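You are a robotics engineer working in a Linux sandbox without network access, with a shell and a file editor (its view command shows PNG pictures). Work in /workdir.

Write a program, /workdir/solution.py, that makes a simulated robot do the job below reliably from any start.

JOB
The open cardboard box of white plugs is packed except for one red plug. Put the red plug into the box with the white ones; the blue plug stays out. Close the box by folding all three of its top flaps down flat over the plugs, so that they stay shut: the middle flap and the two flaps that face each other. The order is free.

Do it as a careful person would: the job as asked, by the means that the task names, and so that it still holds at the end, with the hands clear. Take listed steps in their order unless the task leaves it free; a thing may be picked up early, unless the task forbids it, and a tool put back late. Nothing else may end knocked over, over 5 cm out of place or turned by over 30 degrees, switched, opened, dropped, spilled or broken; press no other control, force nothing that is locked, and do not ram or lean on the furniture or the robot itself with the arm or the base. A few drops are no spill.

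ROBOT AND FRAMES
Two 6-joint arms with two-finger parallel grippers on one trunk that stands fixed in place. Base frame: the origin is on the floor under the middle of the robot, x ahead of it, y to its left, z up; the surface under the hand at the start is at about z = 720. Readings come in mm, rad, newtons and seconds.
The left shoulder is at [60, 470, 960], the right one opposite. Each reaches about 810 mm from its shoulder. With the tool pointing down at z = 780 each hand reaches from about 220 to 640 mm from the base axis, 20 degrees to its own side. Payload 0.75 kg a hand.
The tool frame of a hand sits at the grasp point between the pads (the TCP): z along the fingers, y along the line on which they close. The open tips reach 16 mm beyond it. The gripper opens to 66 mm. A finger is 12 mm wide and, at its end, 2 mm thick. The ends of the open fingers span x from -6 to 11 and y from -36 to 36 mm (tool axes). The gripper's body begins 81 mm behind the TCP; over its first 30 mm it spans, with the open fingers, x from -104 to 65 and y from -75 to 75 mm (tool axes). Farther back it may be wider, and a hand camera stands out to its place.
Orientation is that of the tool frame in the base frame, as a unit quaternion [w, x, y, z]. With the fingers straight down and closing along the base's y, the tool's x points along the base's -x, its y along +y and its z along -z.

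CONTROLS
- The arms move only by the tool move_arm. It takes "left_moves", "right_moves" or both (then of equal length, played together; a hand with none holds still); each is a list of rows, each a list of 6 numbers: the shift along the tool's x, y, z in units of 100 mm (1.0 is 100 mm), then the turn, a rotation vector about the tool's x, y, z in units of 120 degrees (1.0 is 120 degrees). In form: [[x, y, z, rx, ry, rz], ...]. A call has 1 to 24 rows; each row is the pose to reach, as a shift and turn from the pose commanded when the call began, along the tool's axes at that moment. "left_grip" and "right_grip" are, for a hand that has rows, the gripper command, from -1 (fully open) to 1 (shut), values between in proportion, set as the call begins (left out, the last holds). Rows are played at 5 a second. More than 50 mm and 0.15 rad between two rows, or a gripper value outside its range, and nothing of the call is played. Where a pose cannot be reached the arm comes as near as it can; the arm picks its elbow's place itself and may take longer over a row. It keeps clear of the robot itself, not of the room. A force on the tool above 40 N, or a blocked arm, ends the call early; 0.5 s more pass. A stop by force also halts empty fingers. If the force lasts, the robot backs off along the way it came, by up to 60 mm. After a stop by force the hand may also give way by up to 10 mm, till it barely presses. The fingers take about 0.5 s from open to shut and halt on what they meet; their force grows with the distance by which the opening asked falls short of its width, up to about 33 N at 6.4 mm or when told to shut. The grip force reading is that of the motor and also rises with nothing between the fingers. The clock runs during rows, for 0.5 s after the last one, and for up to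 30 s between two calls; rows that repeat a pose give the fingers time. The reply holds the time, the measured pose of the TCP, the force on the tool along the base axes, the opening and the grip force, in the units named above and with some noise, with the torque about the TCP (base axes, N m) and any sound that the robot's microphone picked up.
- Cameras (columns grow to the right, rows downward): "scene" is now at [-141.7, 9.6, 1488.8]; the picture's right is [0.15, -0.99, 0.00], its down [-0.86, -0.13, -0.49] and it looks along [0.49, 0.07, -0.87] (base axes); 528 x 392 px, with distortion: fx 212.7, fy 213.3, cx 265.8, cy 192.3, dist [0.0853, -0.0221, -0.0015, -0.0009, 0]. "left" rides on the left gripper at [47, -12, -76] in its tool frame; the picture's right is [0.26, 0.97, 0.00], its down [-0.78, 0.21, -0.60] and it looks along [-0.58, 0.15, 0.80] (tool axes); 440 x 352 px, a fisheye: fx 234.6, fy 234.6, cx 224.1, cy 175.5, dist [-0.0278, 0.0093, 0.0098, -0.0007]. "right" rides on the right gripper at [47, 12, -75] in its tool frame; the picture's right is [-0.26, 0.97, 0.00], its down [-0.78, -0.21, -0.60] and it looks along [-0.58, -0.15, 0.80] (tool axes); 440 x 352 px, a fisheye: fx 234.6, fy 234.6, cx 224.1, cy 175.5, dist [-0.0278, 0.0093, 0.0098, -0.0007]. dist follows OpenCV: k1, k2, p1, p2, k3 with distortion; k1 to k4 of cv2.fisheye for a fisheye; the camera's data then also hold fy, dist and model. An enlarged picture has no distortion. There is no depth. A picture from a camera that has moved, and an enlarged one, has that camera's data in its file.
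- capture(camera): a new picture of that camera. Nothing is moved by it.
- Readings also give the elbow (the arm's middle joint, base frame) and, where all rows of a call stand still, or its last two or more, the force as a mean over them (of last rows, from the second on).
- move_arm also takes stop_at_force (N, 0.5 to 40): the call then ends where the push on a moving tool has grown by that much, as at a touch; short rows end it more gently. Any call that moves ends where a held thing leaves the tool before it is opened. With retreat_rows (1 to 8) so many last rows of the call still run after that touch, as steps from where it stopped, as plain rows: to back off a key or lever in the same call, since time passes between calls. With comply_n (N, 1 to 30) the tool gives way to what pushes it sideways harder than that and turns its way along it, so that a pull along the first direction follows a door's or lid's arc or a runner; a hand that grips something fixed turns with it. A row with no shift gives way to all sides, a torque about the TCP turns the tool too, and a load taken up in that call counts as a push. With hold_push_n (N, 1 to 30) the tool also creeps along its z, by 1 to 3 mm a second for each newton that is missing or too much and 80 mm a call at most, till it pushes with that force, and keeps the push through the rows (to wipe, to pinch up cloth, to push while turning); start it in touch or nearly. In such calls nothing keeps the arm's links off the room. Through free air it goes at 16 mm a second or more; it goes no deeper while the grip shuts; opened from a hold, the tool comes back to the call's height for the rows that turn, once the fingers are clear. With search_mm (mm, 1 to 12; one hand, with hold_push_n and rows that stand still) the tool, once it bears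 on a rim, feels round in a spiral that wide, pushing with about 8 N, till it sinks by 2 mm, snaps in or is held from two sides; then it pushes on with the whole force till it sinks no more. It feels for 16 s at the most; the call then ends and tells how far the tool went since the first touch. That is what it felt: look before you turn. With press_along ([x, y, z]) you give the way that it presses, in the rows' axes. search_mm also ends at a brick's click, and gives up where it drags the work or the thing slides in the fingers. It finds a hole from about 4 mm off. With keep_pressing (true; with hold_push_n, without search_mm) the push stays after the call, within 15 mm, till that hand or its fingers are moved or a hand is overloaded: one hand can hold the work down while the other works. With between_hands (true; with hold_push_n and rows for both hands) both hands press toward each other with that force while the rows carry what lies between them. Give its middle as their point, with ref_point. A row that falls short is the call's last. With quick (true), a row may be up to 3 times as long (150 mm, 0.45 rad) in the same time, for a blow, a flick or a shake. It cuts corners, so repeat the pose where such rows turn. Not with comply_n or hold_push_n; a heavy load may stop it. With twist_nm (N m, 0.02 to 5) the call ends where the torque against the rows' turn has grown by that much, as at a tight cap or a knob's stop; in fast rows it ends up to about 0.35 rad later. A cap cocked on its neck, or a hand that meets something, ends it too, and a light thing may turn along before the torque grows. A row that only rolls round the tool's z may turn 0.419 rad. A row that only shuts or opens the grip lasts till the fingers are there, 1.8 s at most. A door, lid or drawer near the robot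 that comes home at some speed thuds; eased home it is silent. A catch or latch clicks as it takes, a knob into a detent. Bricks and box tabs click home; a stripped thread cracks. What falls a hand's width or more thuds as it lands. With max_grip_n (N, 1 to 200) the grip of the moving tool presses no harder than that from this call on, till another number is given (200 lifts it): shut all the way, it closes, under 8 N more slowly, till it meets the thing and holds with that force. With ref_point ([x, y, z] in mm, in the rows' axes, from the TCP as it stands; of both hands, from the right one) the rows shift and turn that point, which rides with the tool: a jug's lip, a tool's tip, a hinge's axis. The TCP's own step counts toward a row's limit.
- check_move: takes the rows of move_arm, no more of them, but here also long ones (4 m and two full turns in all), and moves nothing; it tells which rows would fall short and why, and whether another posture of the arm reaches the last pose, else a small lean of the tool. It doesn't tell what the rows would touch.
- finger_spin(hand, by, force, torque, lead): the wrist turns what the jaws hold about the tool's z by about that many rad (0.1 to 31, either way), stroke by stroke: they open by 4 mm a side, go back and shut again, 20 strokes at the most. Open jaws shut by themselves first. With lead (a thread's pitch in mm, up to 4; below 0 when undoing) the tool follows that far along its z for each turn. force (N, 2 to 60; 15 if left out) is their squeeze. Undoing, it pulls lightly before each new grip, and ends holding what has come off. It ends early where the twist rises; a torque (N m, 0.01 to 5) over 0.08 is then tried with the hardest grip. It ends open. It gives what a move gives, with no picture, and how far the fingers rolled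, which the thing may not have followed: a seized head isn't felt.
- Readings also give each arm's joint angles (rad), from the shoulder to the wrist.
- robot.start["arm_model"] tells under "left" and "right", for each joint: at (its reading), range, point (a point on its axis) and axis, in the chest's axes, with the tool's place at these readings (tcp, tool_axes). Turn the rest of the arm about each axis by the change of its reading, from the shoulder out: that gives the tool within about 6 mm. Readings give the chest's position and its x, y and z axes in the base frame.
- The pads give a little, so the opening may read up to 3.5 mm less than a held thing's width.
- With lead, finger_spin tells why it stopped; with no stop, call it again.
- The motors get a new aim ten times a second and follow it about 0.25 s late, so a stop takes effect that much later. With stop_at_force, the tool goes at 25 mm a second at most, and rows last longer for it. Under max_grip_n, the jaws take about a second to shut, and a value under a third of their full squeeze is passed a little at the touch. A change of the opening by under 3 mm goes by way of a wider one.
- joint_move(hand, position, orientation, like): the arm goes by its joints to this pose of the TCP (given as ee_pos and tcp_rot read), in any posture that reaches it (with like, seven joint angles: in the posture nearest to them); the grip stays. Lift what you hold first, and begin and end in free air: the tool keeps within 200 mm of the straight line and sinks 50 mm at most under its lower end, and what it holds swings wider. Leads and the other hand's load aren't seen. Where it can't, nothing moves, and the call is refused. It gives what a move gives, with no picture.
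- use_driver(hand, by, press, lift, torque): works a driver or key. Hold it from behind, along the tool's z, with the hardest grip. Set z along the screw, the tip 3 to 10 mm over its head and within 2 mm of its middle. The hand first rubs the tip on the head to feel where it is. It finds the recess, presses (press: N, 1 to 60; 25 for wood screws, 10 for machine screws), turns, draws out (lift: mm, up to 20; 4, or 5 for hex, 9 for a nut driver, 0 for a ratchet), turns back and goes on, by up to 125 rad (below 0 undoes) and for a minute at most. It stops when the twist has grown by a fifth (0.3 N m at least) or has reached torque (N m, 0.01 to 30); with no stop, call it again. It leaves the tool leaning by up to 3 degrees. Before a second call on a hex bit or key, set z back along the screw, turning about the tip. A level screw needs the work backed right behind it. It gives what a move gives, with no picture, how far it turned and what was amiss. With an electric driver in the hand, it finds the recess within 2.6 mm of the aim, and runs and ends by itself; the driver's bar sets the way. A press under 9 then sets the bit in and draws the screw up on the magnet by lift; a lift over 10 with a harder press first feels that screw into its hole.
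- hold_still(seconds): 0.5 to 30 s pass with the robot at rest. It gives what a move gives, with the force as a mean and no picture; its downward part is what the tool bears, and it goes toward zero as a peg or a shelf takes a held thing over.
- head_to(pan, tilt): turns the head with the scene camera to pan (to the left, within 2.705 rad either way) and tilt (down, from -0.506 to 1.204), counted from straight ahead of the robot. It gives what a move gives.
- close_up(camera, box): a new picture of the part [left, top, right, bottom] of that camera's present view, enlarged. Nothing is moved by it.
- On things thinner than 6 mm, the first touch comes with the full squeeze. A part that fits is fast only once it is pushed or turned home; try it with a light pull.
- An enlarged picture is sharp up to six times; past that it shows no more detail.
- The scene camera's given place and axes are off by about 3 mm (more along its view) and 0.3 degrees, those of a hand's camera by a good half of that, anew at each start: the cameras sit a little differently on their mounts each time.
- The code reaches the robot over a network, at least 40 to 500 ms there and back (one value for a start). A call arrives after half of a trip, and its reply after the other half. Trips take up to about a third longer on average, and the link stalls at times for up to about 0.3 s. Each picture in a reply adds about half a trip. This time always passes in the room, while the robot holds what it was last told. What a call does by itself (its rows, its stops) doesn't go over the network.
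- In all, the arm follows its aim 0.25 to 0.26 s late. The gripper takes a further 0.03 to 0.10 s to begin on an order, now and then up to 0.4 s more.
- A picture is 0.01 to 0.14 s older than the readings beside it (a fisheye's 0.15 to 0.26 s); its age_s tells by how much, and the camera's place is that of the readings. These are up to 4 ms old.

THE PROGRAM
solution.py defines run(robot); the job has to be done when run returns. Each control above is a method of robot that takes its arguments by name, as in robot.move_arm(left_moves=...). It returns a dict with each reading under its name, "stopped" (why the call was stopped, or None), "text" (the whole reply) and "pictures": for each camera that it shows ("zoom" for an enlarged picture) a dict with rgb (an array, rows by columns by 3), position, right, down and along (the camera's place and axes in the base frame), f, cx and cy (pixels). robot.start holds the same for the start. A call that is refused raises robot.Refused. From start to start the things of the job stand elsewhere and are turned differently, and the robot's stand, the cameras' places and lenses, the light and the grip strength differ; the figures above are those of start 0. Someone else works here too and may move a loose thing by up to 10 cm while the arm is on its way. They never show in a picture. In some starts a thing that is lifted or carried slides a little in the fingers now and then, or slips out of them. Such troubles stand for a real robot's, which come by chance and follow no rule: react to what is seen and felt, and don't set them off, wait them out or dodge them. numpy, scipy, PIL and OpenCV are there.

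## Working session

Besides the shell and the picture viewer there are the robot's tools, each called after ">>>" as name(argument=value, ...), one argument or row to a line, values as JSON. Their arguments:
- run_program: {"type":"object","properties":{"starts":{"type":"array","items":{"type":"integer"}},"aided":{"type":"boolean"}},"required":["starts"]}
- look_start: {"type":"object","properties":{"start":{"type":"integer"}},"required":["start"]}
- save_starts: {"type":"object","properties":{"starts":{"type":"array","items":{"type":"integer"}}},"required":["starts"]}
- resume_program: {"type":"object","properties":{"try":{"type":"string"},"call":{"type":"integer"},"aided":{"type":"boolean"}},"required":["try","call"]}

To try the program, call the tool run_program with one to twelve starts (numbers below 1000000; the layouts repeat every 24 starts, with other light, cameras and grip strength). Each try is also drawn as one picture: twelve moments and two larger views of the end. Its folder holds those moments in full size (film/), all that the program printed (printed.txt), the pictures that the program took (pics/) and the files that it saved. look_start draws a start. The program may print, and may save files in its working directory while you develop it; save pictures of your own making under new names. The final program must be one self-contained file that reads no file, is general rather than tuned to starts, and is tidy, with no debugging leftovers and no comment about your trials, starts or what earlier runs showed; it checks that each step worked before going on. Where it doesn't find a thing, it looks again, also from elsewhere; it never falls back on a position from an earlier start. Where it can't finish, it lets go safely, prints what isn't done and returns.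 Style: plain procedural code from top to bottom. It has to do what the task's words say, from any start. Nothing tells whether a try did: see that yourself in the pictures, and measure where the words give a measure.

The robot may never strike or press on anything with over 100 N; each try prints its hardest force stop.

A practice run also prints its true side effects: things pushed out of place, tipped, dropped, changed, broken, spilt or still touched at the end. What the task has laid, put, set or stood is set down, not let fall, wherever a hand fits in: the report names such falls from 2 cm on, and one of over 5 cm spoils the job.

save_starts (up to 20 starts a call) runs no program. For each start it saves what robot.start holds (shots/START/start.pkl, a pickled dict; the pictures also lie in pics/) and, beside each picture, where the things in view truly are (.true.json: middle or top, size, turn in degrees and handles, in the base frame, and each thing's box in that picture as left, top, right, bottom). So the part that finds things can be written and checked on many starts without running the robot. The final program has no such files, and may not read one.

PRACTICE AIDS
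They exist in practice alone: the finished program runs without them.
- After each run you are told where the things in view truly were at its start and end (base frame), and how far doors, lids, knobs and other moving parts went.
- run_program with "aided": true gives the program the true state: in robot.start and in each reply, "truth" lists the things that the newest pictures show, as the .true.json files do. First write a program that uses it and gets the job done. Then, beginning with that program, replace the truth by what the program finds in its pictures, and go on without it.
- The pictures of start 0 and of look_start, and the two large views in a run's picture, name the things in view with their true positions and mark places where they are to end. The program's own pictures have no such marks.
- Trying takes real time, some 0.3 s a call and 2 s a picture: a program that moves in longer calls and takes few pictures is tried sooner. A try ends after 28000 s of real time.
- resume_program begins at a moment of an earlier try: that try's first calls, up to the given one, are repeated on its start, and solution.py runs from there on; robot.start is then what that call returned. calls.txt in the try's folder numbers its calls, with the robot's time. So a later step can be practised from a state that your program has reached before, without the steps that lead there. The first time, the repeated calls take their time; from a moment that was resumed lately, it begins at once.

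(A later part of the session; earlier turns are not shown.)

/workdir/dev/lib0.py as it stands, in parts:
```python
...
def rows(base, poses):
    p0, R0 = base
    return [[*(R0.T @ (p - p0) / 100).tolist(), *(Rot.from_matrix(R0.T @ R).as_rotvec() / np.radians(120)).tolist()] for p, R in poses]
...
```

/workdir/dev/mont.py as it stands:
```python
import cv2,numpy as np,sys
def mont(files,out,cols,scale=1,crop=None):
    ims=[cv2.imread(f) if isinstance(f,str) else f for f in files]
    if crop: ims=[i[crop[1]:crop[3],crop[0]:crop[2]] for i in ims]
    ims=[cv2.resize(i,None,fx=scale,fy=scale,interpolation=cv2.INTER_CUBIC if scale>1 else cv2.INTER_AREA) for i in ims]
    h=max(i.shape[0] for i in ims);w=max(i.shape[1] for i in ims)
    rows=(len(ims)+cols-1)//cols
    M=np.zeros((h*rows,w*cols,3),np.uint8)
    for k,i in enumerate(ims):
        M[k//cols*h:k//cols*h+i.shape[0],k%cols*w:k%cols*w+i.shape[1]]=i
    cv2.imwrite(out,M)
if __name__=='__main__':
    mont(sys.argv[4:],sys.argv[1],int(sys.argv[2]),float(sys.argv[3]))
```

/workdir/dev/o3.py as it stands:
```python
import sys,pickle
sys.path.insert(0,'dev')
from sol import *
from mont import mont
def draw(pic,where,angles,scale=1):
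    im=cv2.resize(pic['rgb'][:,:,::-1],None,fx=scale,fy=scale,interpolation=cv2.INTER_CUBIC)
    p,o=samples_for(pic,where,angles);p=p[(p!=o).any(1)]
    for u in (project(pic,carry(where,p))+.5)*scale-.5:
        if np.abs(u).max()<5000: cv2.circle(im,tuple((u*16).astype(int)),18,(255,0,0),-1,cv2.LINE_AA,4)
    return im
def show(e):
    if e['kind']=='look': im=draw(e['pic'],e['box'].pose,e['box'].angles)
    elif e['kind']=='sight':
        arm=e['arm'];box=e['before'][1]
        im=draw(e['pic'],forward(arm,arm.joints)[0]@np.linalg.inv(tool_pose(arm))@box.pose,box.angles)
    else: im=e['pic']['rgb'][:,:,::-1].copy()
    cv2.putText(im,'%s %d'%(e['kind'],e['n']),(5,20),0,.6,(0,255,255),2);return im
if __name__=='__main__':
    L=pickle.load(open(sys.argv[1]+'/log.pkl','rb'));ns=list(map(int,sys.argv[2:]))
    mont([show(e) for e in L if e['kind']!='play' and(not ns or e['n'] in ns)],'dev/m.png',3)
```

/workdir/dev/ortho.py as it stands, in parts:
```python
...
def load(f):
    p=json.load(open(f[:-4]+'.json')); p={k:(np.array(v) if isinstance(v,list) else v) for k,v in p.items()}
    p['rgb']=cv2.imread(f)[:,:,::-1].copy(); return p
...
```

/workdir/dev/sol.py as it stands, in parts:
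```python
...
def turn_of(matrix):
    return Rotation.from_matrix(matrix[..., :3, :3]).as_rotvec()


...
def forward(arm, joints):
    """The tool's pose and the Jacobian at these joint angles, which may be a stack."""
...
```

>>> run_program(
  starts=[2,7,18],
  aided=true,
)

```text
start 2: the program ran to its end; ended at 40 s after 26 calls; force stops 0; side effects: none; picture: runs/010_start2/film.png
truly, at the start (base frame, mm): red plug middle [460.0, -130.0, 727.0], turned -90.0 degrees; cardboard box middle [336.0, 117.0, 759.0], turned -114.0 degrees; back box flap middle [413.0, 83.0, 824.0], turned to 100.0 degrees (shut 0.0, open 100.0); left box flap middle [377.0, 216.0, 790.0], turned to 204.3 degrees (shut 0.0, open 204.0); right box flap middle [291.0, 21.0, 787.0], turned to 212.3 degrees (shut 0.0, open 212.0); white plug middle [274.0, 66.0, 766.0], turned 84.0 degrees; white plug middle [342.0, 169.0, 760.0], turned 76.0 degrees; white plug middle [291.0, 169.0, 761.0], turned 148.0 degrees; white plug middle [296.0, 85.0, 756.0], turned -2.0 degrees; white plug middle [322.0, 185.0, 746.0], turned 112.0 degrees; white plug middle [265.0, 101.0, 756.0], turned 176.0 degrees; white plug middle [322.0, 85.0, 748.0], turned 80.0 degrees; white plug middle [328.0, 48.0, 731.0], turned -114.0 degrees; white plug middle [390.0, 153.0, 746.0], turned 166.0 degrees; steel pliers middle [452.0, 482.0, 809.0], turned -90.0 degrees; white plug middle [345.0, 145.0, 744.0], turned 156.0 degrees
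truly, at the end (base frame, mm): red plug middle [460.0, -130.0, 727.0], turned -90.0 degrees; cardboard box middle [336.0, 117.0, 759.0], turned -114.0 degrees; back box flap middle [413.0, 83.0, 824.0], turned to 100.0 degrees (shut 0.0, open 100.0); left box flap middle [377.0, 216.0, 790.0], turned to 204.3 degrees (shut 0.0, open 204.0); right box flap middle [291.0, 21.0, 787.0], turned to 212.3 degrees (shut 0.0, open 212.0); white plug middle [342.0, 169.0, 760.0], turned 76.0 degrees; steel pliers middle [452.0, 482.0, 809.0], turned -90.0 degrees; pliers handle middle [447.0, 494.0, 810.0], turned to 0.0 degrees (shut 0.0, open 36.0); white plug middle [291.0, 169.0, 761.0], turned 148.0 degrees; white plug middle [322.0, 185.0, 746.0], turned 112.0 degrees; blue plug middle [380.0, -200.0, 727.0], turned -90.0 degrees; white plug middle [310.0, 186.0, 731.0], turned 162.0 degrees; white plug middle [344.0, 168.0, 731.0], turned -30.0 degrees; white plug middle [303.0, 132.0, 750.0], turned -29.0 degrees; white plug middle [345.0, 145.0, 744.0], turned 156.0 degrees; white plug middle [390.0, 153.0, 746.0], turned 166.0 degrees
truly, parts that move: back box flap turns from 0 (shut) to 100 (open) degrees: 100 at the start, 100 to 100 on the way, 100 at the end; left box flap turns from 0 (shut) to 204 (open) degrees: 204.3 at the start, 204.3 to 204.3 on the way, 204.3 at the end; right box flap turns from 0 (shut) to 212 (open) degrees: 212.3 at the start, 212.3 to 212.3 on the way, 212.3 at the end; pliers handle turns from 0 (shut) to 36 (open) degrees: 0 at the start, 0 to 0 on the way, 0 at the end
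Not done: the red plug is not in the box, so the box is left open.

start 7: the program ran to its end; ended at 153 s after 89 calls; force stops 0; side effects: none; picture: runs/010_start7/film.png
truly, at the start (base frame, mm): red plug middle [410.0, -130.0, 727.0], turned -90.0 degrees; cardboard box middle [283.0, 87.0, 759.0], turned -91.0 degrees; back box flap middle [367.0, 86.0, 824.0], turned to 100.0 degrees (shut 0.0, open 100.0); left box flap middle [282.0, 195.0, 790.0], turned to 204.3 degrees (shut 0.0, open 204.0); right box flap middle [279.0, -19.0, 787.0], turned to 212.3 degrees (shut 0.0, open 212.0); white plug middle [246.0, 16.0, 766.0], turned 108.0 degrees; white plug middle [259.0, 42.0, 756.0], turned 22.0 degrees; steel pliers middle [402.0, 482.0, 809.0], turned -90.0 degrees; white plug middle [283.0, 52.0, 748.0], turned 103.0 degrees; white plug middle [303.0, 20.0, 731.0], turned -91.0 degrees; white plug middle [318.0, 141.0, 746.0], turned -171.0 degrees; pliers handle middle [397.0, 494.0, 810.0], turned to 0.0 degrees (shut 0.0, open 36.0); plug cover middle [483.0, 320.0, 731.0], turned 48.0 degrees; three-way socket block middle [487.0, 223.0, 730.0], turned -171.0 degrees; white plug middle [306.0, 86.0, 746.0], turned 162.0 degrees; white plug middle [268.0, 137.0, 760.0], turned 99.0 degrees
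truly, at the end (base frame, mm): red plug middle [296.0, 97.0, 763.0], turned -62.0 degrees; cardboard box middle [284.0, 87.0, 759.0], turned -91.0 degrees; back box flap middle [335.0, 86.0, 797.0], turned to -0.0 degrees (shut 0.0, open 100.0); left box flap middle [282.0, 150.0, 799.0], turned to -0.0 degrees (shut 0.0, open 204.0); right box flap middle [281.0, 24.0, 799.0], turned to -0.0 degrees (shut 0.0, open 212.0); steel pliers middle [402.0, 482.0, 809.0], turned -90.0 degrees; pliers handle middle [397.0, 494.0, 810.0], turned to 0.0 degrees (shut 0.0, open 36.0); glass cup middle [516.0, 489.0, 839.0], turned -90.0 degrees; white plug middle [269.0, 137.0, 760.0], turned 100.0 degrees; blue plug middle [330.0, -200.0, 727.0], turned -90.0 degrees; insulating tape roll middle [464.0, 521.0, 814.0], turned -70.0 degrees; white plug middle [319.0, 142.0, 746.0], turned -171.0 degrees; stripped cord end middle [470.0, 333.0, 727.0], turned 48.0 degrees; plug cover middle [483.0, 320.0, 731.0], turned 48.0 degrees; white plug middle [342.0, 136.0, 731.0], turned 1.0 degrees; white plug middle [244.0, 144.0, 746.0], turned 135.0 degrees
truly, parts that move: back box flap turns from 0 (shut) to 100 (open) degrees: 100 at the start, -0 to 100 on the way, -0 at the end; left box flap turns from 0 (shut) to 204 (open) degrees: 204.3 at the start, -0 to 204.4 on the way, -0 at the end; right box flap turns from 0 (shut) to 212 (open) degrees: 212.3 at the start, -0 to 212.5 on the way, -0 at the end; pliers handle turns from 0 (shut) to 36 (open) degrees: 0 at the start, 0 to 0 on the way, 0 at the end
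Done: the red plug is in the box and all three flaps lie flat.

start 18: the program ran to its end; ended at 139 s after 82 calls; force stops 0; side effects: none; picture: runs/010_start18/film.png
truly, at the start (base frame, mm): red plug middle [510.0, -180.0, 727.0], turned -90.0 degrees; cardboard box middle [385.0, 24.0, 759.0], turned -66.0 degrees; back box flap middle [462.0, 58.0, 824.0], turned to 100.0 degrees (shut 0.0, open 100.0); left box flap middle [339.0, 121.0, 790.0], turned to 204.3 degrees (shut 0.0, open 204.0); right box flap middle [426.0, -74.0, 787.0], turned to 212.3 degrees (shut 0.0, open 212.0); white plug middle [381.0, -56.0, 766.0], turned 133.0 degrees; white plug middle [350.0, -40.0, 756.0], turned -136.0 degrees; white plug middle [317.0, 25.0, 761.0], turned -164.0 degrees; white plug middle [382.0, -27.0, 756.0], turned 46.0 degrees; white plug middle [336.0, -14.0, 746.0], turned 25.0 degrees; white plug middle [350.0, 63.0, 760.0], turned 124.0 degrees; white plug middle [352.0, 9.0, 750.0], turned 19.0 degrees; white plug middle [325.0, 59.0, 746.0], turned 160.0 degrees; white plug middle [383.0, -35.0, 731.0], turned 29.0 degrees; white plug middle [399.0, -8.0, 748.0], turned 128.0 degrees; white plug middle [394.0, 88.0, 746.0], turned -146.0 degrees
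truly, at the end (base frame, mm): red plug middle [395.0, 25.0, 762.0], turned -67.0 degrees; cardboard box middle [385.0, 24.0, 759.0], turned -66.0 degrees; back box flap middle [462.0, 58.0, 824.0], turned to 100.0 degrees (shut 0.0, open 100.0); left box flap middle [339.0, 121.0, 790.0], turned to 204.4 degrees (shut 0.0, open 204.0); right box flap middle [426.0, -74.0, 787.0], turned to 212.3 degrees (shut 0.0, open 212.0); pliers handle middle [497.0, 444.0, 810.0], turned to 0.0 degrees (shut 0.0, open 36.0); steel pliers middle [502.0, 432.0, 809.0], turned -90.0 degrees; blue plug middle [430.0, -250.0, 727.0], turned -90.0 degrees; insulating tape roll middle [564.0, 471.0, 814.0], turned -70.0 degrees; extension cord middle [382.0, 332.0, 673.0]; white plug middle [350.0, 63.0, 760.0], turned 125.0 degrees; black screwdriver middle [516.0, 520.0, 814.0], turned 95.0 degrees; white plug middle [394.0, 88.0, 746.0], turned -146.0 degrees; glass cup middle [616.0, 439.0, 839.0], turned -90.0 degrees; white plug middle [417.0, 93.0, 731.0], turned 26.0 degrees; white plug middle [381.0, -56.0, 766.0], turned 132.0 degrees
truly, parts that move: back box flap turns from 0 (shut) to 100 (open) degrees: 100 at the start, 100 to 100 on the way, 100 at the end; left box flap turns from 0 (shut) to 204 (open) degrees: 204.3 at the start, 204.3 to 204.4 on the way, 204.4 at the end; right box flap turns from 0 (shut) to 212 (open) degrees: 212.3 at the start, 212.3 to 212.3 on the way, 212.3 at the end; pliers handle turns from 0 (shut) to 36 (open) degrees: 0 at the start, 0 to 0 on the way, 0 at the end
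Not done: the red plug is in the box, but these flaps are not flat: middle, left, right
```

```bash
cd /workdir; sed -n 3,14p runs/010_start2/trace.txt | cut -c1-200; echo; sed -n 3,52p runs/010_start18/trace.txt | cut -c1-150; echo; grep -E "LOOK|SIGHT|step|grip" runs/010_start7/trace.txt | cut -c1-170
```

```text
[6 t5] LOOK True match 0.61 [333.7 109.8] -24.1 [102. 204. 214.] TRUE box [336.0, 117.0] -24 flaps [100.0, 204.3, 212.3] red [460.0, -130.0, 727.0] y-90.0 t90
[6 t5] INBOX False
[7 t5] PLUG [ 461.7 -137.6  727.5] -1 h 15.0 match 0.81  [460.0, -130.0, 727.0] y-90.0 t90
[7 t5]    move right False to [388.8 136.8 915. ] miss [ -55.7 -459.8  125.6] [-24.7  -9.1 141.7] F [11.6, 6.8, 5.8] gap 66.1 
[8 t14]       step z 1040.3 lag -1.2 [ 328.9 -320.2] F [4.6, 1.5, -1.5]  [460.0, -130.0, 727.0] y-90.0 t90
[8 t14]    move right True to [ 330. -320. 1040.] miss [-1.1 -0.2  0.3] [-0.1 -0.2  0.3] F [4.6, 1.5, -1.5] gap 66.1 
[9 t15]    grip 66 gap 66.1  [460.0, -130.0, 727.0] y-90.0 t90
[10 t15] LOOK True match 0.62 [333.7 109.7] -24.0 [102. 204. 214.] TRUE box [336.0, 117.0] -24 flaps [100.0, 204.3, 212.3] red [460.0, -130.0, 727.0] y-90.0 t90
[10 t15] INBOX False
[11 t15] PLUG [ 461.7 -137.5  727.5] -3 h 15.0 match 0.81  [460.0, -130.0, 727.0] y-90.0 t90
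[11 t15]    move right False to [388.7 136.7 915. ] miss [ -59.9 -456.9  125.6] [-25.4  -8.3 142.4] F [3.8, 1.1, -0.1] gap 66.1 
[12 t20]       step z 1039.7 lag -0.4 [ 328.9 -321.5] F [-10.5, -4.4, -5.3]  [460.0, -130.0, 727.0] y-90.0 t90

[6 t5] LOOK True match 0.64 [387.   25.7] 23.9 [102. 204. 210.] TRUE box [385.0, 24.0] 24 flaps [100.0, 204.3, 212.3] red [510.0, -180.0, 727.0] y-90.
[6 t5] INBOX False
[7 t5] PLUG [ 516.3 -178.7  727.5] 0 h 15.0 match 0.82  [510.0, -180.0, 727.0] y-90.0 t90
[8 t13]    move right True to [344.1  12.1 915. ] miss [0.4 1.1 1.6] [ 0.2 -0.3  0.1] F [-8.3, -16.7, 0.3] gap 65.9 
[9 t13] SIGHT right True [54. 54. 54. 54.] err [ 1.9  2.4 -2.7 -6.8  2.1 -2.3] tip moved [ 5.8  3.  -3.3] total [ 5.8  3.  -3.3]
[10 t17]    grip 66 gap 65.9  [510.0, -180.0, 727.0] y-90.0 t90
[11 t19]    move right True to [ 514.6 -178.7  850.1] miss [-2.5 -1.7 -6.7] [ 0.2  0.8 -0.1] F [16.9, 11.6, -3.9] gap 65.9 
[12 t20]       step z 847.4 lag -19.6 [ 513.6 -179.6] F [-0.2, -0.1, -9.7]  [510.0, -180.0, 727.0] y-90.0 t90
[12 t20]    move right True to [ 514.6 -178.7  850.1] miss [-1.  -0.9 -2.7] [-0.   0.5 -0. ] F [-0.2, -0.1, -9.7] gap 65.9 
[13 t21]       step z 851.1 lag -18.8 [ 515.6 -178.4] F [7.8, 4.7, -5.8]  [510.0, -180.0, 727.0] y-90.0 t90
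[13 t21]    move right True to [ 514.6 -178.7  850.1] miss [1.  0.3 1. ] [ 0.2 -0.2 -0.2] F [7.8, 4.7, -5.8] gap 65.9 
[14 t21] PLUG [ 518.3 -181.3  727.5] 0 h 15.0 match 0.88  [510.0, -180.0, 727.0] y-90.0 t90
[15 t23]    move right True to [ 516.6 -181.3  785.1] miss [ 3.6 -2.7 -0.1] [ 0.1  0.1 -0.3] F [2.0, 1.9, 5.0] gap 65.9 
[16 t24]       step z 781.4 lag -10.6 [ 516.  -184.4] F [11.9, 6.4, -2.7]  [510.0, -180.0, 727.0] y-90.0 t90
[16 t24]    move right True to [ 516.6 -181.3  785.1] miss [-0.5 -3.  -3.7] [-0.4  0.2 -0.3] F [11.9, 6.4, -2.7] gap 65.9 
[17 t25]       step z 787.5 lag -14.4 [ 517.6 -177.2] F [-3.0, -3.0, -5.7]  [510.0, -180.0, 727.0] y-90.0 t90
[17 t25]    move right True to [ 516.6 -181.3  785.1] miss [1.  4.1 2.4] [ 0.3 -0.1 -0. ] F [-3.0, -3.0, -5.7] gap 65.9 
[18 t25] PLUG [ 515.5 -180.3  727.5] -1 h 15.0 match 0.85  [510.0, -180.0, 727.0] y-90.0 t90
[19 t27]    move right True to [ 513.8 -180.2  752.1] miss [1.6 1.2 0.4] [ 0.2 -0.3 -0.2] F [-8.8, -8.0, 4.6] gap 65.9 TRUE box [385.0, 24.0] 24 flaps
[20 t28]       step z 749.9 lag 4.0 [ 514.9 -179.2] F [-11.1, -7.9, 4.9]  [510.0, -180.0, 727.0] y-90.0 t90
[21 t29]       step z 748.1 lag 3.7 [ 515.8 -178.5] F [-11.7, -9.0, 6.3]  [510.0, -180.0, 727.0] y-90.0 t90
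[22 t30]       step z 745.6 lag 3.5 [ 516.8 -177.8] F [-8.8, -4.8, 4.7]  [510.0, -180.0, 727.0] y-90.0 t90
[23 t31]       step z 743.6 lag 4.4 [ 516.9 -177.2] F [-9.3, -6.4, 6.1]  [510.0, -180.0, 727.0] y-90.0 t90
[24 t32]       step z 740.0 lag 3.7 [ 516.3 -177.4] F [-11.4, -7.7, 6.1]  [510.0, -180.0, 727.0] y-90.0 t90
[25 t33]       step z 736.5 lag 3.2 [ 516.5 -177.2] F [-10.2, -6.1, 5.0]  [510.0, -180.0, 727.0] y-90.0 t90
[26 t34]       step z 733.6 lag 3.1 [ 516.8 -176.6] F [-9.3, -5.5, 6.4]  [510.0, -180.0, 727.0] y-90.0 t90
[27 t35]       step z 731.5 lag 3.9 [ 516.5 -177.1] F [-9.7, -5.1, 7.2]  [510.0, -180.0, 727.0] y-90.0 t90
[28 t36]       step z 731.0 lag 6.2 [ 516.4 -177.1] F [-12.4, -7.1, 9.9]  [510.0, -180.0, 727.0] y-90.0 t90
[29 t37]       step z 731.3 lag 3.7 [ 516.7 -176.8] F [-5.2, -4.2, 7.6]  [510.0, -180.0, 727.0] y-90.0 t90
[30 t39]    grip 0 gap 26.8  [511.0, -177.0, 728.0] y-92.0 t91
[31 t41]    move right True to [ 513.8 -180.2  915. ] miss [ 2.4  0.2 -7.1] [-0.3  0.5 -0.7] F [0.2, 0.6, -8.8] gap 26.8 
[32 t44]    move right True to [370.6  23.9 915. ] miss [ 5.9  3.6 -2.6] [-0.4  0.2 -0.4] F [-1.5, -3.2, 2.9] gap 26.8 
[33 t44] SIGHT right True [40. 40. 40. 40.] err [ 1.9  2.8 -3.8 -6.8  2.8 -2.4] tip moved [0.1 1.8 1.1] total [ 4.6  2.1 -6. ]
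[34 t47]    move right True to [397.1  35.6 836.1] miss [  1.3  -8.1 -15.3] [-1.9  0.4 -0.1] F [1.6, 2.1, 4.9] gap 26.8 
[35 t48]       step z 826.5 lag -25.3 [399.   31.4] F [-4.2, -6.1, -5.7]  [394.0, 27.0, 821.0] y-67.0 t92
[35 t48]    move right True to [397.1  35.6 836.1] miss [ 1.9 -4.2 -9.6] [-1.   0.4 -0.3] F [-4.2, -6.1, -5.7] gap 26.8 
[36 t49]       step z 824.9 lag -31.9 [394.8  33.5] F [15.4, 22.6, -3.7]  [389.0, 30.0, 820.0] y-67.0 t93
[36 t49]    move right True to [397.1  35.6 836.1] miss [ -2.2  -2.1 -11.2] [-0.9  0.6 -0.3] F [15.4, 22.6, -3.7] gap 26.8 
[37 t51]    move right True to [397.1  35.6 788.1] miss [ 2.3 -5.9 -6.4] [-0.9  0.  -0.7] F [-0.1, -1.2, 5.0] gap 26.8 TRUE box [385.0, 24.0] 24 flaps
[38 t52]       step z 775.3 lag -1.2 [399.1  28.7] F [-5.9, -9.5, 4.6]  [394.0, 25.0, 772.0] y-67.0 t92
[39 t53]       step z 771.3 lag -2.1 [399.1  29. ] F [-11.1, -18.3, 4.0]  [394.0, 25.0, 766.0] y-67.0 t92
[40 t54]       step z 770.2 lag -0.2 [400.2  31.6] F [-1.8, -2.5, 4.9]  [395.0, 28.0, 765.0] y-67.0 t92
[41 t55]       step z 767.4 lag -0.1 [400.2  31.1] F [-1.8, -3.8, 4.3]  [395.0, 28.0, 763.0] y-67.0 t92
[42 t56]       step z 766.4 lag 1.8 [400.5  31.2] F [-1.0, -3.2, 6.3]  [395.0, 28.0, 762.0] y-67.0 t91
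[43 t57]       step z 765.3 lag 3.7 [400.8  31.5] F [-8.0, -13.2, 9.1]  [396.0, 28.0, 762.0] y-67.0 t91
[44 t58]       step z 766.0 lag 1.4 [401.1  32. ] F [2.3, 2.6, 6.7]  [396.0, 29.0, 762.0] y-67.0 t91
[45 t59]    grip 37 gap 36.7  [395.0, 25.0, 763.0] y-67.0 t90
[46 t60]    move right True to [401.1  32.  806. ] miss [ -0.5  -5.5 -13.1] [-1.   0.9 -0.5] F [0.4, 0.3, -8.2] gap 36.7 TRUE box [385.0, 24.0] 24 fla
[47 t62]    move right True to [400.6  26.5 915. ] miss [-0.6 -3.6  0.3] [-0.3 -0.2 -0.3] F [1.0, 1.0, -8.4] gap 36.7 
[48 t65]    move right True to [ 330. -320. 1040.] miss [-5.4 -1.6 -1.4] [0.1 0.3 0. ] F [10.5, 6.3, 2.3] gap 36.7 

[14 t16] LOOK True match 0.54 [283.8  87.5] -0.3 [103. 203. 210.] TRUE box [283.0, 87.0] -1 flaps [100.0, 204.3, 212.3] red [410.0, -130.0, 727.0] y-90.0 t90
[17 t25] SIGHT right True [46. 46. 46. 46.] err [-0.1  0.9 -1.2 -1.   1.2 -1.3] tip moved [ 4.8 -0.6 -1.3] total [ 4.8 -0.6 -1.3]
[18 t28]    grip 66 gap 65.9  [410.0, -130.0, 727.0] y-90.0 t90
[22 t34]       step z 784.4 lag 6.6 [ 414.7 -127.4] F [-8.1, -10.5, 3.7]  [410.0, -130.0, 727.0] y-90.0 t90
[25 t37]       step z 751.0 lag 6.5 [ 417.4 -124.6] F [-7.3, -8.2, 5.4]  [410.0, -130.0, 727.0] y-90.0 t90
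[26 t38]       step z 747.7 lag 5.7 [ 416.9 -125.2] F [-6.4, -7.1, 5.9]  [410.0, -130.0, 727.0] y-90.0 t90
[27 t39]       step z 744.5 lag 5.5 [ 416.7 -125.6] F [-5.5, -7.7, 6.7]  [410.0, -130.0, 727.0] y-90.0 t90
[28 t40]       step z 742.6 lag 6.4 [ 416.9 -125.3] F [-5.9, -7.6, 5.7]  [410.0, -130.0, 727.0] y-90.0 t90
[29 t41]       step z 739.4 lag 6.1 [ 416.8 -125.5] F [-6.9, -8.0, 5.6]  [410.0, -130.0, 727.0] y-90.0 t90
[30 t42]       step z 736.7 lag 6.3 [ 417.  -125.2] F [-9.0, -9.2, 8.3]  [410.0, -130.0, 727.0] y-90.0 t90
[31 t43]       step z 736.7 lag 3.5 [ 417.  -125.2] F [-6.3, -7.3, 3.9]  [410.0, -130.0, 727.0] y-90.0 t90
[32 t45]    grip 0 gap 26.9  [411.0, -124.0, 728.0] y-90.0 t90
[35 t49] SIGHT right True [37. 37. 38. 37.] err [-0.1  1.1 -1.6 -1.1  1.5 -1.3] tip moved [-0.2  0.8  0.2] total [ 4.5 -0.4 -1.5]
[37 t54]       step z 836.5 lag 3.8 [297.5  92.8] F [-6.7, -22.2, 0.8]  [292.0, 91.0, 827.0] y-61.0 t90
[39 t57]       step z 784.6 lag 6.5 [297.9  89.7] F [-2.6, -7.1, 3.8]  [292.0, 87.0, 775.0] y-61.0 t90
[40 t58]       step z 779.8 lag 3.6 [297.5  88.7] F [-6.1, -19.5, 4.7]  [292.0, 87.0, 771.0] y-61.0 t90
[41 t59]       step z 777.9 lag 3.7 [298.5  89.2] F [-7.1, -19.6, 4.9]  [293.0, 87.0, 769.0] y-61.0 t90
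[42 t60]       step z 778.1 lag 5.8 [300.8  92. ] F [2.3, 5.2, 3.2]  [295.0, 90.0, 768.0] y-61.0 t89
[43 t61]       step z 774.8 lag 4.7 [299.9  91.2] F [-4.3, -14.2, 4.5]  [294.0, 89.0, 766.0] y-61.0 t89
[44 t62]       step z 772.0 lag 3.9 [299.1  92.4] F [-5.3, -21.0, 3.5]  [294.0, 90.0, 763.0] y-61.0 t89
[45 t63]       step z 772.3 lag 6.3 [299.2  93.8] F [-1.9, -8.9, 4.9]  [294.0, 92.0, 763.0] y-61.0 t89
[46 t64]       step z 771.0 lag 7.2 [299.3  95.6] F [-1.2, 0.1, 5.2]  [294.0, 94.0, 762.0] y-61.0 t89
[47 t65]       step z 771.1 lag 10.2 [299.4  96.1] F [-2.0, -6.6, 6.7]  [294.0, 94.0, 762.0] y-61.0 t89
[48 t66]       step z 770.3 lag 12.3 [299.8  97.1] F [-0.9, -2.2, 8.1]  [295.0, 95.0, 762.0] y-61.0 t88
[49 t67]       step z 770.4 lag 9.5 [300.1  97. ] F [-1.8, -5.1, 7.0]  [295.0, 96.0, 762.0] y-61.0 t88
[50 t69]    grip 37 gap 37.1  [295.0, 97.0, 763.0] y-62.0 t93
[54 t78]    grip 66 gap 65.9  [295.0, 97.0, 763.0] y-62.0 t93
[55 t78] LOOK True match 0.54 [283.8  87.8] -0.3 [103. 203. 210.] TRUE box [283.0, 87.0] -1 flaps [100.0, 204.4, 212.3] red [295.0, 97.0, 763.0] y-62.0 t93
[57 t83] SIGHT left True [33. 32. 32. 32.] err [-0.7 -0.4 -0.4  4.7  1.8 -0.4] tip moved [-8.7 -4.7 11.2] total [-8.7 -4.7 11.2]
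[59 t86] SIGHT left True [27. 27. 27. 27.] err [-1.5  0.1 -1.1  5.5  2.3 -0.7] tip moved [ 3.7  2.  -0.4] total [-5.3 -3.   9.5]
[61 t90]       step z 858.2 lag -19.1 [366.4  90.3] F [0.0, -1.4, -8.6]  [295.0, 97.0, 763.0] y-62.0 t93
[66 t101] LOOK True match 0.50 [283.2  87.1] -0.5 [  0. 202. 210.] TRUE box [283.0, 87.0] -1 flaps [-0.0, 204.4, 212.4] red [295.0, 96.0, 763.0] y-62.0 t93
[68 t106] SIGHT left True [57. 57. 57. 57.] err [-2.9 -0.2 -0.3  6.3  1.4 -0.9] tip moved [ 5.3  7.3 -2.3] total [18.1 -0.5 14.4]
[70 t109] SIGHT left True [49. 49. 49. 49.] err [-3.8 -0.1 -0.2  6.4  2.2 -1.1] tip moved [1.9 2.2 1.6] total [27.5  3.4 11.9]
[72 t114]       step z 796.1 lag 5.4 [287.  198.6] F [2.0, -2.1, 5.3]  [295.0, 96.0, 763.0] y-62.0 t93
[78 t126] LOOK True match 0.46 [283.5  86.4] -0.7 [  0.   0. 209.] TRUE box [284.0, 86.0] -1 flaps [-0.0, -0.0, 212.5] red [296.0, 95.0, 763.0] y-62.0 t93
[80 t132] SIGHT right True [57. 57. 57. 57.] err [-0.3  1.  -1.1 -1.1  1.2 -1.2] tip moved [ 0.8 -3.6 -3. ] total [ 1.2  2.5 -2.1]
[82 t136] SIGHT right True [45. 45. 45. 45.] err [-0.2  1.  -1.2 -1.4  0.4 -0.7] tip moved [ 0.9 -0.4 -1. ] total [ 2.2  3.3 -2.4]
[89 t153] LOOK True match 0.40 [283.6  88.1] -0.5 [0. 0. 0.] TRUE box [284.0, 87.0] -1 flaps [-0.0, -0.0, -0.0] red [296.0, 97.0, 763.0] y-62.0 t93
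```

```bash
cd /workdir; python3 - <<'E'
import sys;sys.path.insert(0,'dev')
from o3 import *
ims=[]
for r in('010_start2','010_start18'):
    L=pickle.load(open(f'runs/{r}/log.pkl','rb'));E=[e for e in L if e['kind'] in('look','sight')]
    ims+=[show(e) for e in (E[:3] if r[-1]=='2' else E[-3:])]
mont(ims,'dev/m.png',3)
E
```

```text
(no output)
```

View /workdir/dev/m.png

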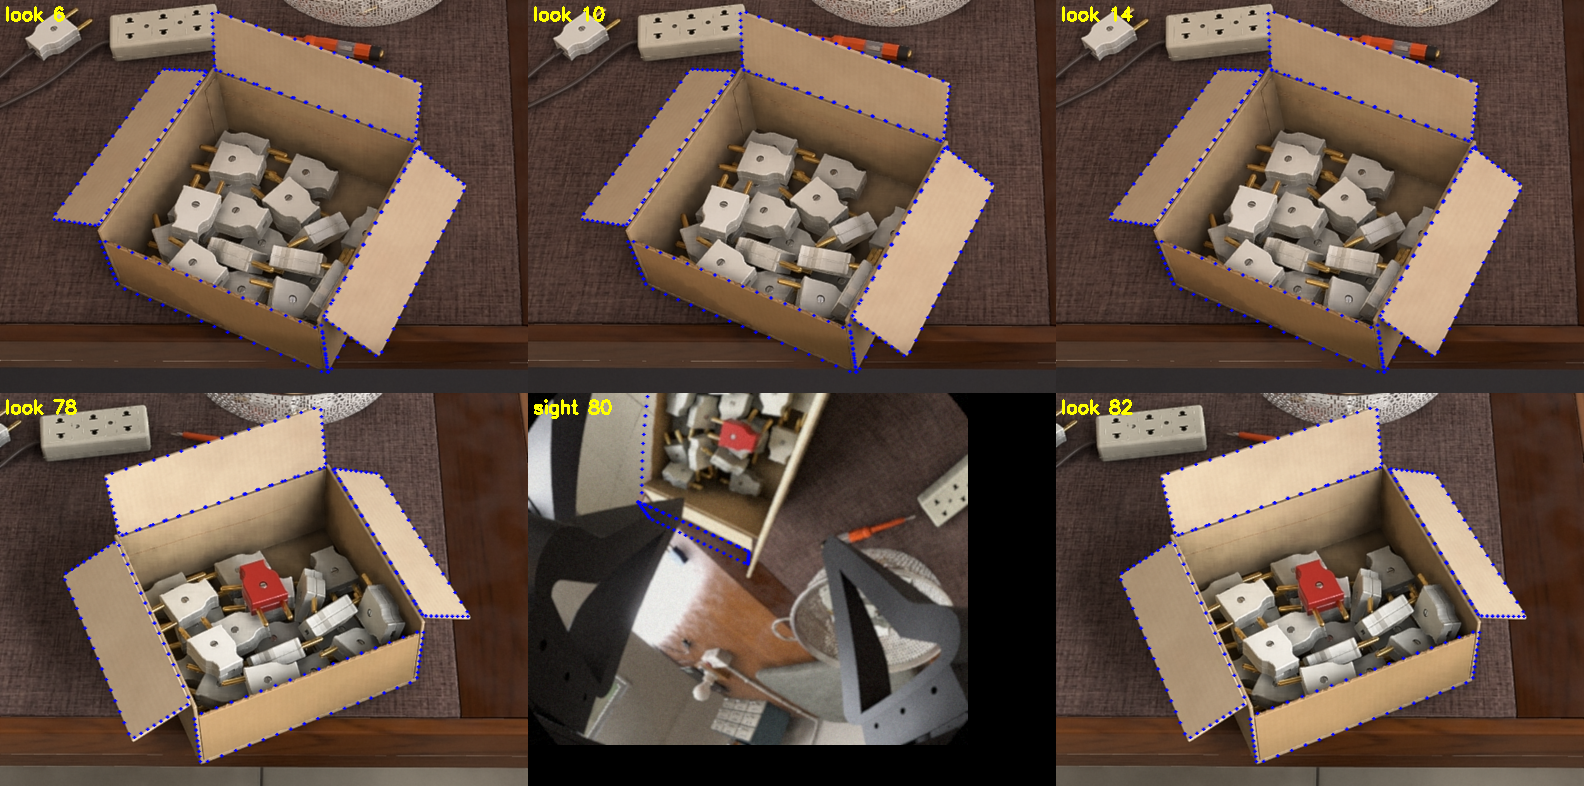

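```bash
cd /workdir; cat > dev/o5.py <<'E'
import sys,pickle
sys.path.insert(0,'dev')
from sol import *
np.set_printoptions(precision=1,suppress=True,linewidth=250)
for r in sys.argv[1:]:
  L=[e for e in pickle.load(open(r+'/log.pkl','rb')) if e['kind']=='play']
  for side in('right','left'):
    E=[e for e in L if e['arm'].side==side]
    if len(E)<8:continue
    arm=E[0]['arm'];T=forward(arm,arm.zero)[0];rows=[]
    for e in E:
        T=T@np.linalg.inv(forward(arm,e['before'].aim)[0])@forward(arm,e['aims'][-1])[0]
        q=e['arm'].joints;tool,J=forward(arm,q)
        lag=np.linalg.solve(J,np.r_[(tool-T)[:3,3],turn_of(tool@np.linalg.inv(T))])
        tau=J.T@np.r_[np.array(e['F'])/1000,e['M']]
        rows.append((lag*1000,tau,q-e['before'].joints,J,T,e['n'],(T-forward(arm,e['aims'][-1])[0])[:3,3],q))
    # lag = tau/K + J^-1 (t + w x p)
    A=[];b=[]
    for lag,tau,dq,J,T,n,d,q in rows:
        p=T[:3,3]-forward(arm,arm.zero)[0][:3,3];S=np.eye(6);S[:3,3:]=-np.cross(np.eye(3),p)
        A.append(np.hstack([np.diag(tau),np.linalg.solve(J,S)*1000]));b.append(lag)
    A=np.array(A);b=np.array(b);x=np.linalg.lstsq(A.reshape(-1,12),b.ravel(),rcond=None)[0]
    print(r,side,'mrad/Nm',x[:6],'T0',x[6:9],x[9:]*1000,'rms',(b-A@x).std(0))
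    tau=np.array([r[1] for r in rows]);dq=np.array([r[2] for r in rows])
    for sg in(1,-1): print('   ',sg,'lag',np.array([np.median(tau[sg*dq[:,j]>.01,j]*x[j]) for j in range(6)]),'sd',np.array([np.std(tau[sg*dq[:,j]>.01,j]*x[j]) for j in range(6)]))
    if '18' in r and side=='right':
        for (lag,tau,dq,J,T,n,d,q),res in zip(rows,b-A@x):print(n,'dq',dq[:3]*1000,'lag',lag[:3],'tau',tau[:3],'res',res,'rebased',d,'q',q[1:3])
E
python3 dev/o5.py runs/010_start7 runs/010_start18
```

```text
runs/010_start7 right mrad/Nm [  1.5   5.2   1.1  17.7   1.5 -38.2] T0 [ 0.1 -0.3  4.8] [ 7.7 -5.4 -0.1] rms [ 2.4 10.5  5.7  5.4  5.7  5.5]
    1 lag [-0.9 -3.3 -3.3  2.1  0.3 -1.1] sd [ 1.1 10.9  1.5  4.7  3.2  1. ]
    -1 lag [ 0.2 15.   2.9 -1.6  0.3 -0.1] sd [ 1.  10.3  2.4  2.9  3.1  1.7]
runs/010_start7 left mrad/Nm [ 2.8  5.   2.   8.5  1.1 62.7] T0 [ 0.6 -0.3 -1.7] [6.8 1.4 0.1] rms [ 3.  12.7  6.6  5.2  6.9  4.7]
    1 lag [-0.6 -7.5 -7.1 -2.1 -1.   1.1] sd [1.8 7.7 3.7 3.9 2.2 3.6]
    -1 lag [ 1.1 12.5  2.9 -0.1  0.9  1.5] sd [ 0.2 21.8  3.9  1.7  2.   2.5]
runs/010_start18 right mrad/Nm [  2.4   5.3   1.6  22.4   1.4 -64. ] T0 [1.7 0.1 1.5] [ 4.7  5.7 -1.8] rms [ 2.9 13.8  9.6  6.4  6.3  6. ]
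    1 lag [-1.4 -6.7 -4.7 -0.5 -0.1 -2.2] sd [0.6 7.6 4.  2.  1.5 2.3]
    -1 lag [ 0.6 11.9  4.4 -0.4  0.1 -0.5] sd [ 0.5 11.4  2.2  2.5  3.1  2.1]
2 dq [-536.7 -333.4  562.1] lag [  2.3  21.8 -11.4] tau [ 0.5  0.1 -4. ] res [ 6.7 16.2  0.8 -3.4  7.2  4.3] rebased [-0.  0.  0.] q [-0.2  1.8]
8 dq [ 592.  789. -675.] lag [ -2.6 -10.7   7.8] tau [-0.8  1.1  5. ] res [  2.9 -18.4   9.7  -7.4  -5.3   3.5] rebased [-0. -0.  0.] q [0.6 1.1]
10 dq [ 2.  2. -2.] lag [-0.6 -8.7  5.8] tau [-0.4  0.9  4. ] res [  3.9 -15.8   9.3  -9.4  -4.2   3.4] rebased [-0. -0.  0.] q [0.6 1.1]
11 dq [-510.  -38.  295.] lag [ 0.  26.1  6.2] tau [ 0.3  0.2 -5.1] res [ 1.  21.6 20.4  2.5 -3.  -9.6] rebased [-0. -0.  0.] q [0.6 1.4]
12 dq [  2.  -2. -10.] lag [-6.  29.9 11.6] tau [0.  4.8 2.8] res [-4.2  1.  13.4  1.5 -7.7 -9.3] rebased [ 0. -0.  0.] q [0.6 1.4]
13 dq [ 1. -4. -4.] lag [-7.  29.  10.2] tau [-0.2  2.6 -0.6] res [-4.6 11.8 17.5  5.3 -4.8 -5.2] rebased [ 0.5 -0.7  0.1] q [0.6 1.4]
15 dq [-15. 116.  30.] lag [ -4.7  -4.7 -15.1] tau [ 0.2 -2.7 -2.1] res [ -4.7   6.9  -6.6  11.6   4.5 -14.2] rebased [ 0.8 -1.1  0.1] q [0.7 1.4]
16 dq [ 7.  0. 14.] lag [ -7.4  25.3 -11.2] tau [-0.5 -0.6 -3.8] res [-5.3 25.6  0.2 11.   6.3 -7.8] rebased [ 1.3 -1.8  0.2] q [0.7 1.5]
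17 dq [  7.  -2. -19.] lag [-3.1 28.6 -4.7] tau [-0.5  3.5  3. ] res [-0.8  7.2 -3.9  5.3  4.2 -5. ] rebased [ 1.3 -1.7  0.1] q [0.7 1.4]
19 dq [ 3. 63. 15.] lag [-2.4 -7.9  0.1] tau [-1.1  0.3  3.5] res [  0.6 -11.9  -0.7   7.8  -0.8  -5.5] rebased [ 1.5 -2.   0.1] q [0.8 1.5]
20 dq [0. 5. 0.] lag [ -2.1 -11.2   5.4] tau [-0.4  0.5  4.1] res [ -0.9 -16.4   3.6   7.1   0.7 -13.1] rebased [ 1.6 -2.1  0.2] q [0.8 1.5]
21 dq [ 0.  7. -7.] lag [ -1.8 -10.2   3.8] tau [-0.8 -0.   4.1] res [  0.3 -12.5   2.1  10.    5.3 -12.2] rebased [ 1.6 -2.1  0.2] q [0.8 1.4]
22 dq [ 2.  7. -3.] lag [ 0.5 -9.2  3.3] tau [ 0.3 -0.1  2.8] res [ -0.2 -11.1   3.6  -0.4   4.2  -2.6] rebased [ 1.6 -2.1  0.2] q [0.8 1.4]
23 dq [ 0.  5. -2.] lag [  0.8 -10.2   1.8] tau [-0.3 -0.5  3. ] res [ 1.5 -9.9  1.9  3.1  4.6 -1.9] rebased [ 1.6 -2.1  0.2] q [0.8 1.4]
24 dq [0. 7. 0.] lag [ 1.1 -9.2  2.5] tau [-0.3  0.   3.9] res [  1.8 -11.7   1.    2.4   3.8  -0.3] rebased [ 1.6 -2.1  0.2] q [0.8 1.4]
25 dq [0. 7. 0.] lag [ 1.4 -8.2  3.1] tau [0.1 0.3 3.5] res [  1.2 -12.1   2.2   0.8   0.   -1.1] rebased [ 1.6 -2.1  0.2] q [0.8 1.4]
26 dq [ 0.  7. -2.] lag [ 1.7 -7.2  1.7] tau [ 0.1 -0.7  2.8] res [ 1.5 -6.   2.   2.  -1.8 -0. ] rebased [ 1.6 -2.2  0.2] q [0.8 1.4]
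27 dq [0. 4. 0.] lag [ 2.  -9.2  2.2] tau [ 0.4 -1.   2.6] res [ 0.9 -6.2  2.7  0.8  1.1 -4.5] rebased [ 1.6 -2.2  0.2] q [0.8 1.4]
28 dq [0. 1. 0.] lag [  2.2 -14.2   2.7] tau [ 0.2 -1.7  3.2] res [ 1.8 -7.5  2.3  2.4  4.1  4. ] rebased [ 1.7 -2.2  0.2] q [0.8 1.4]
29 dq [ 0.  0. -1.] lag [ 2.  -8.2  1.3] tau [-0.5 -2.4  0.7] res [3.2 1.9 4.9 9.3 1.4 0.2] rebased [ 1.6 -2.2  0.2] q [0.8 1.4]
30 dq [-2.  0.  0.] lag [-0.  -8.2  1.3] tau [-0.3  0.6  4.1] res [  0.7 -13.6  -0.5   0.1  -0.4   3. ] rebased [ 1.6 -2.2  0.2] q [0.8 1.4]
31 dq [  -2. -286. -124.] lag [-2.3 43.6 -6.5] tau [0.2 4.3 2.4] res [-0.  16.5 -3.1 -3.9 -3.   9. ] rebased [ 0.6 -0.9  0.1] q [0.5 1.3]
32 dq [ 432.  196. -365.] lag [ -9.5  19.1 -40.9] tau [-0.3 -1.3  0.1] res [ -5.4  22.  -28.9  -3.8  14.2   2.6] rebased [ 2.2  0.1 -1.9] q [0.7 1. ]
34 dq [-32. 151.  26.] lag [  0.4  -2.7 -23. ] tau [-0.1 -2.8 -1.9] res [ 2.6  9.4 -9.5 -4.9 13.8 -3.1] rebased [ -0.4  -5.9 -12.7] q [0.9 1. ]
35 dq [  0.   0. -19.] lag [ -8.   28.2 -15.5] tau [0.1 4.  3.5] res [ -5.8   4.4 -10.4  -8.8   5.   -8. ] rebased [ -0.2  -5.3 -12.9] q [0.9 1. ]
36 dq [7. 0. 5.] lag [ -6.4  45.6 -27.7] tau [-0.2 -1.  -6. ] res [-3.5 47.8 -7.6 -2.6 18.3 -4.4] rebased [ -0.3  -5.1 -12.9] q [0.9 1. ]
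37 dq [-7. 56. 42.] lag [  0.7  -3.2 -17.7] tau [-0.4 -2.4 -0.9] res [ 3.2  7.2 -6.7 -4.4 10.2  3.6] rebased [ 0.1 -4.9 -6.1] q [0.9 1. ]
38 dq [ 0. 11.  0.] lag [-2.2 -4.4 -9.7] tau [-0.3 -0.4  2.3] res [ 0.  -4.5 -3.8 -8.4  8.1  0.2] rebased [ 0.1 -4.9 -6.1] q [0.9 1. ]
39 dq [ 0.  8. -2.] lag [ -2.5  -2.2 -10.7] tau [-0.7  1.6  5.5] res [  0.6 -12.9  -9.9  -8.4   5.4  -1.5] rebased [ 0.1 -5.  -6.1] q [0.9 1. ]
40 dq [0. 2. 2.] lag [-2.8 -5.9 -7.9] tau [ 0.  -2.  -0.2] res [-1.5  2.5  2.  -8.6 -3.1  5. ] rebased [ 0.1 -5.  -6.1] q [1. 1.]
41 dq [0. 4. 2.] lag [-3.1 -7.7 -4.9] tau [-0.4 -1.5  0.2] res [-0.7 -1.7  4.2 -8.4 -2.5  7.6] rebased [ 0.1 -5.  -6.1] q [1. 1.]
42 dq [0. 1. 2.] lag [ -3.4 -12.4  -2.2] tau [-0.6 -2.8 -0.6] res [-0.7  0.3  8.2 -7.1 -1.5  3.5] rebased [ 0.1 -5.1 -6.1] q [1. 1.]
43 dq [0. 2. 0.] lag [ -3.7 -16.   -1.6] tau [-0.5 -2.1  2.3] res [-1.2 -6.8  4.1 -9.1 -2.8  3.1] rebased [ 0.1 -5.1 -6.1] q [1. 1.]
44 dq [ 0.  0. -2.] lag [ -3.4 -10.4  -4.2] tau [-0.3 -4.3 -2.8] res [-1.5 10.1  9.7 -7.3 -3.7  2.7] rebased [ 0.1 -5.1 -6.1] q [1. 1.]
45 dq [2. 0. 0.] lag [ -1.4 -10.4  -4.2] tau [ 0.1 -2.  -0.4] res [-0.4 -1.8  5.9 -7.4 -5.2  0.2] rebased [ 0.1 -5.1 -6.1] q [1. 1.]
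46 dq [ -7. -47.  -5.] lag [ 0.6 41.3 -1.9] tau [-0.1  4.5  2.2] res [ 2.8 15.6  4.2 -5.2 -2.6  3.6] rebased [ 0.1 -4.5 -6.1] q [0.9 1. ]
47 dq [   0. -131. -164.] lag [-0.8 30.  18.9] tau [-0.2  4.5  2.1] res [  3.3   1.4  29.2 -12.  -10.8  12.3] rebased [-0.  -3.2 -6.1] q [0.8 0.8]
48 dq [ -513. -1007.  1066.] lag [-1.1 13.3  0. ] tau [-0.1 -0.  -3.8] res [ 4.6  8.3 11.6 -5.3 -5.9 -2.7] rebased [-2.6 -1.6 -2.6] q [-0.2  1.9]
49 dq [-4.  0.  0.] lag [-5.  13.3  0. ] tau [ 0.1  0.2 -3.5] res [ 0.3  7.2 11.2 -2.6 -5.8 -2.8] rebased [-2.8 -1.7 -2.6] q [-0.2  1.9]
runs/010_start18 left mrad/Nm [ -1.   -5.8   0.9  18.4   0.2 180.5] T0 [ 2.1 -1.6 -4.9] [ 3.2 15.2  0.7] rms [ 3.4  6.5 13.7  2.5  8.1  5.8]
    1 lag [ -2.  -18.7  -4.4  -9.5   1.4  -5.1] sd [0.3 1.6 0.2 1.8 0.  3. ]
    -1 lag [-0.3  1.2  6.3  4.6 -0.6  2.3] sd [0.1 1.3 0.2 2.  0.  3.3]
```

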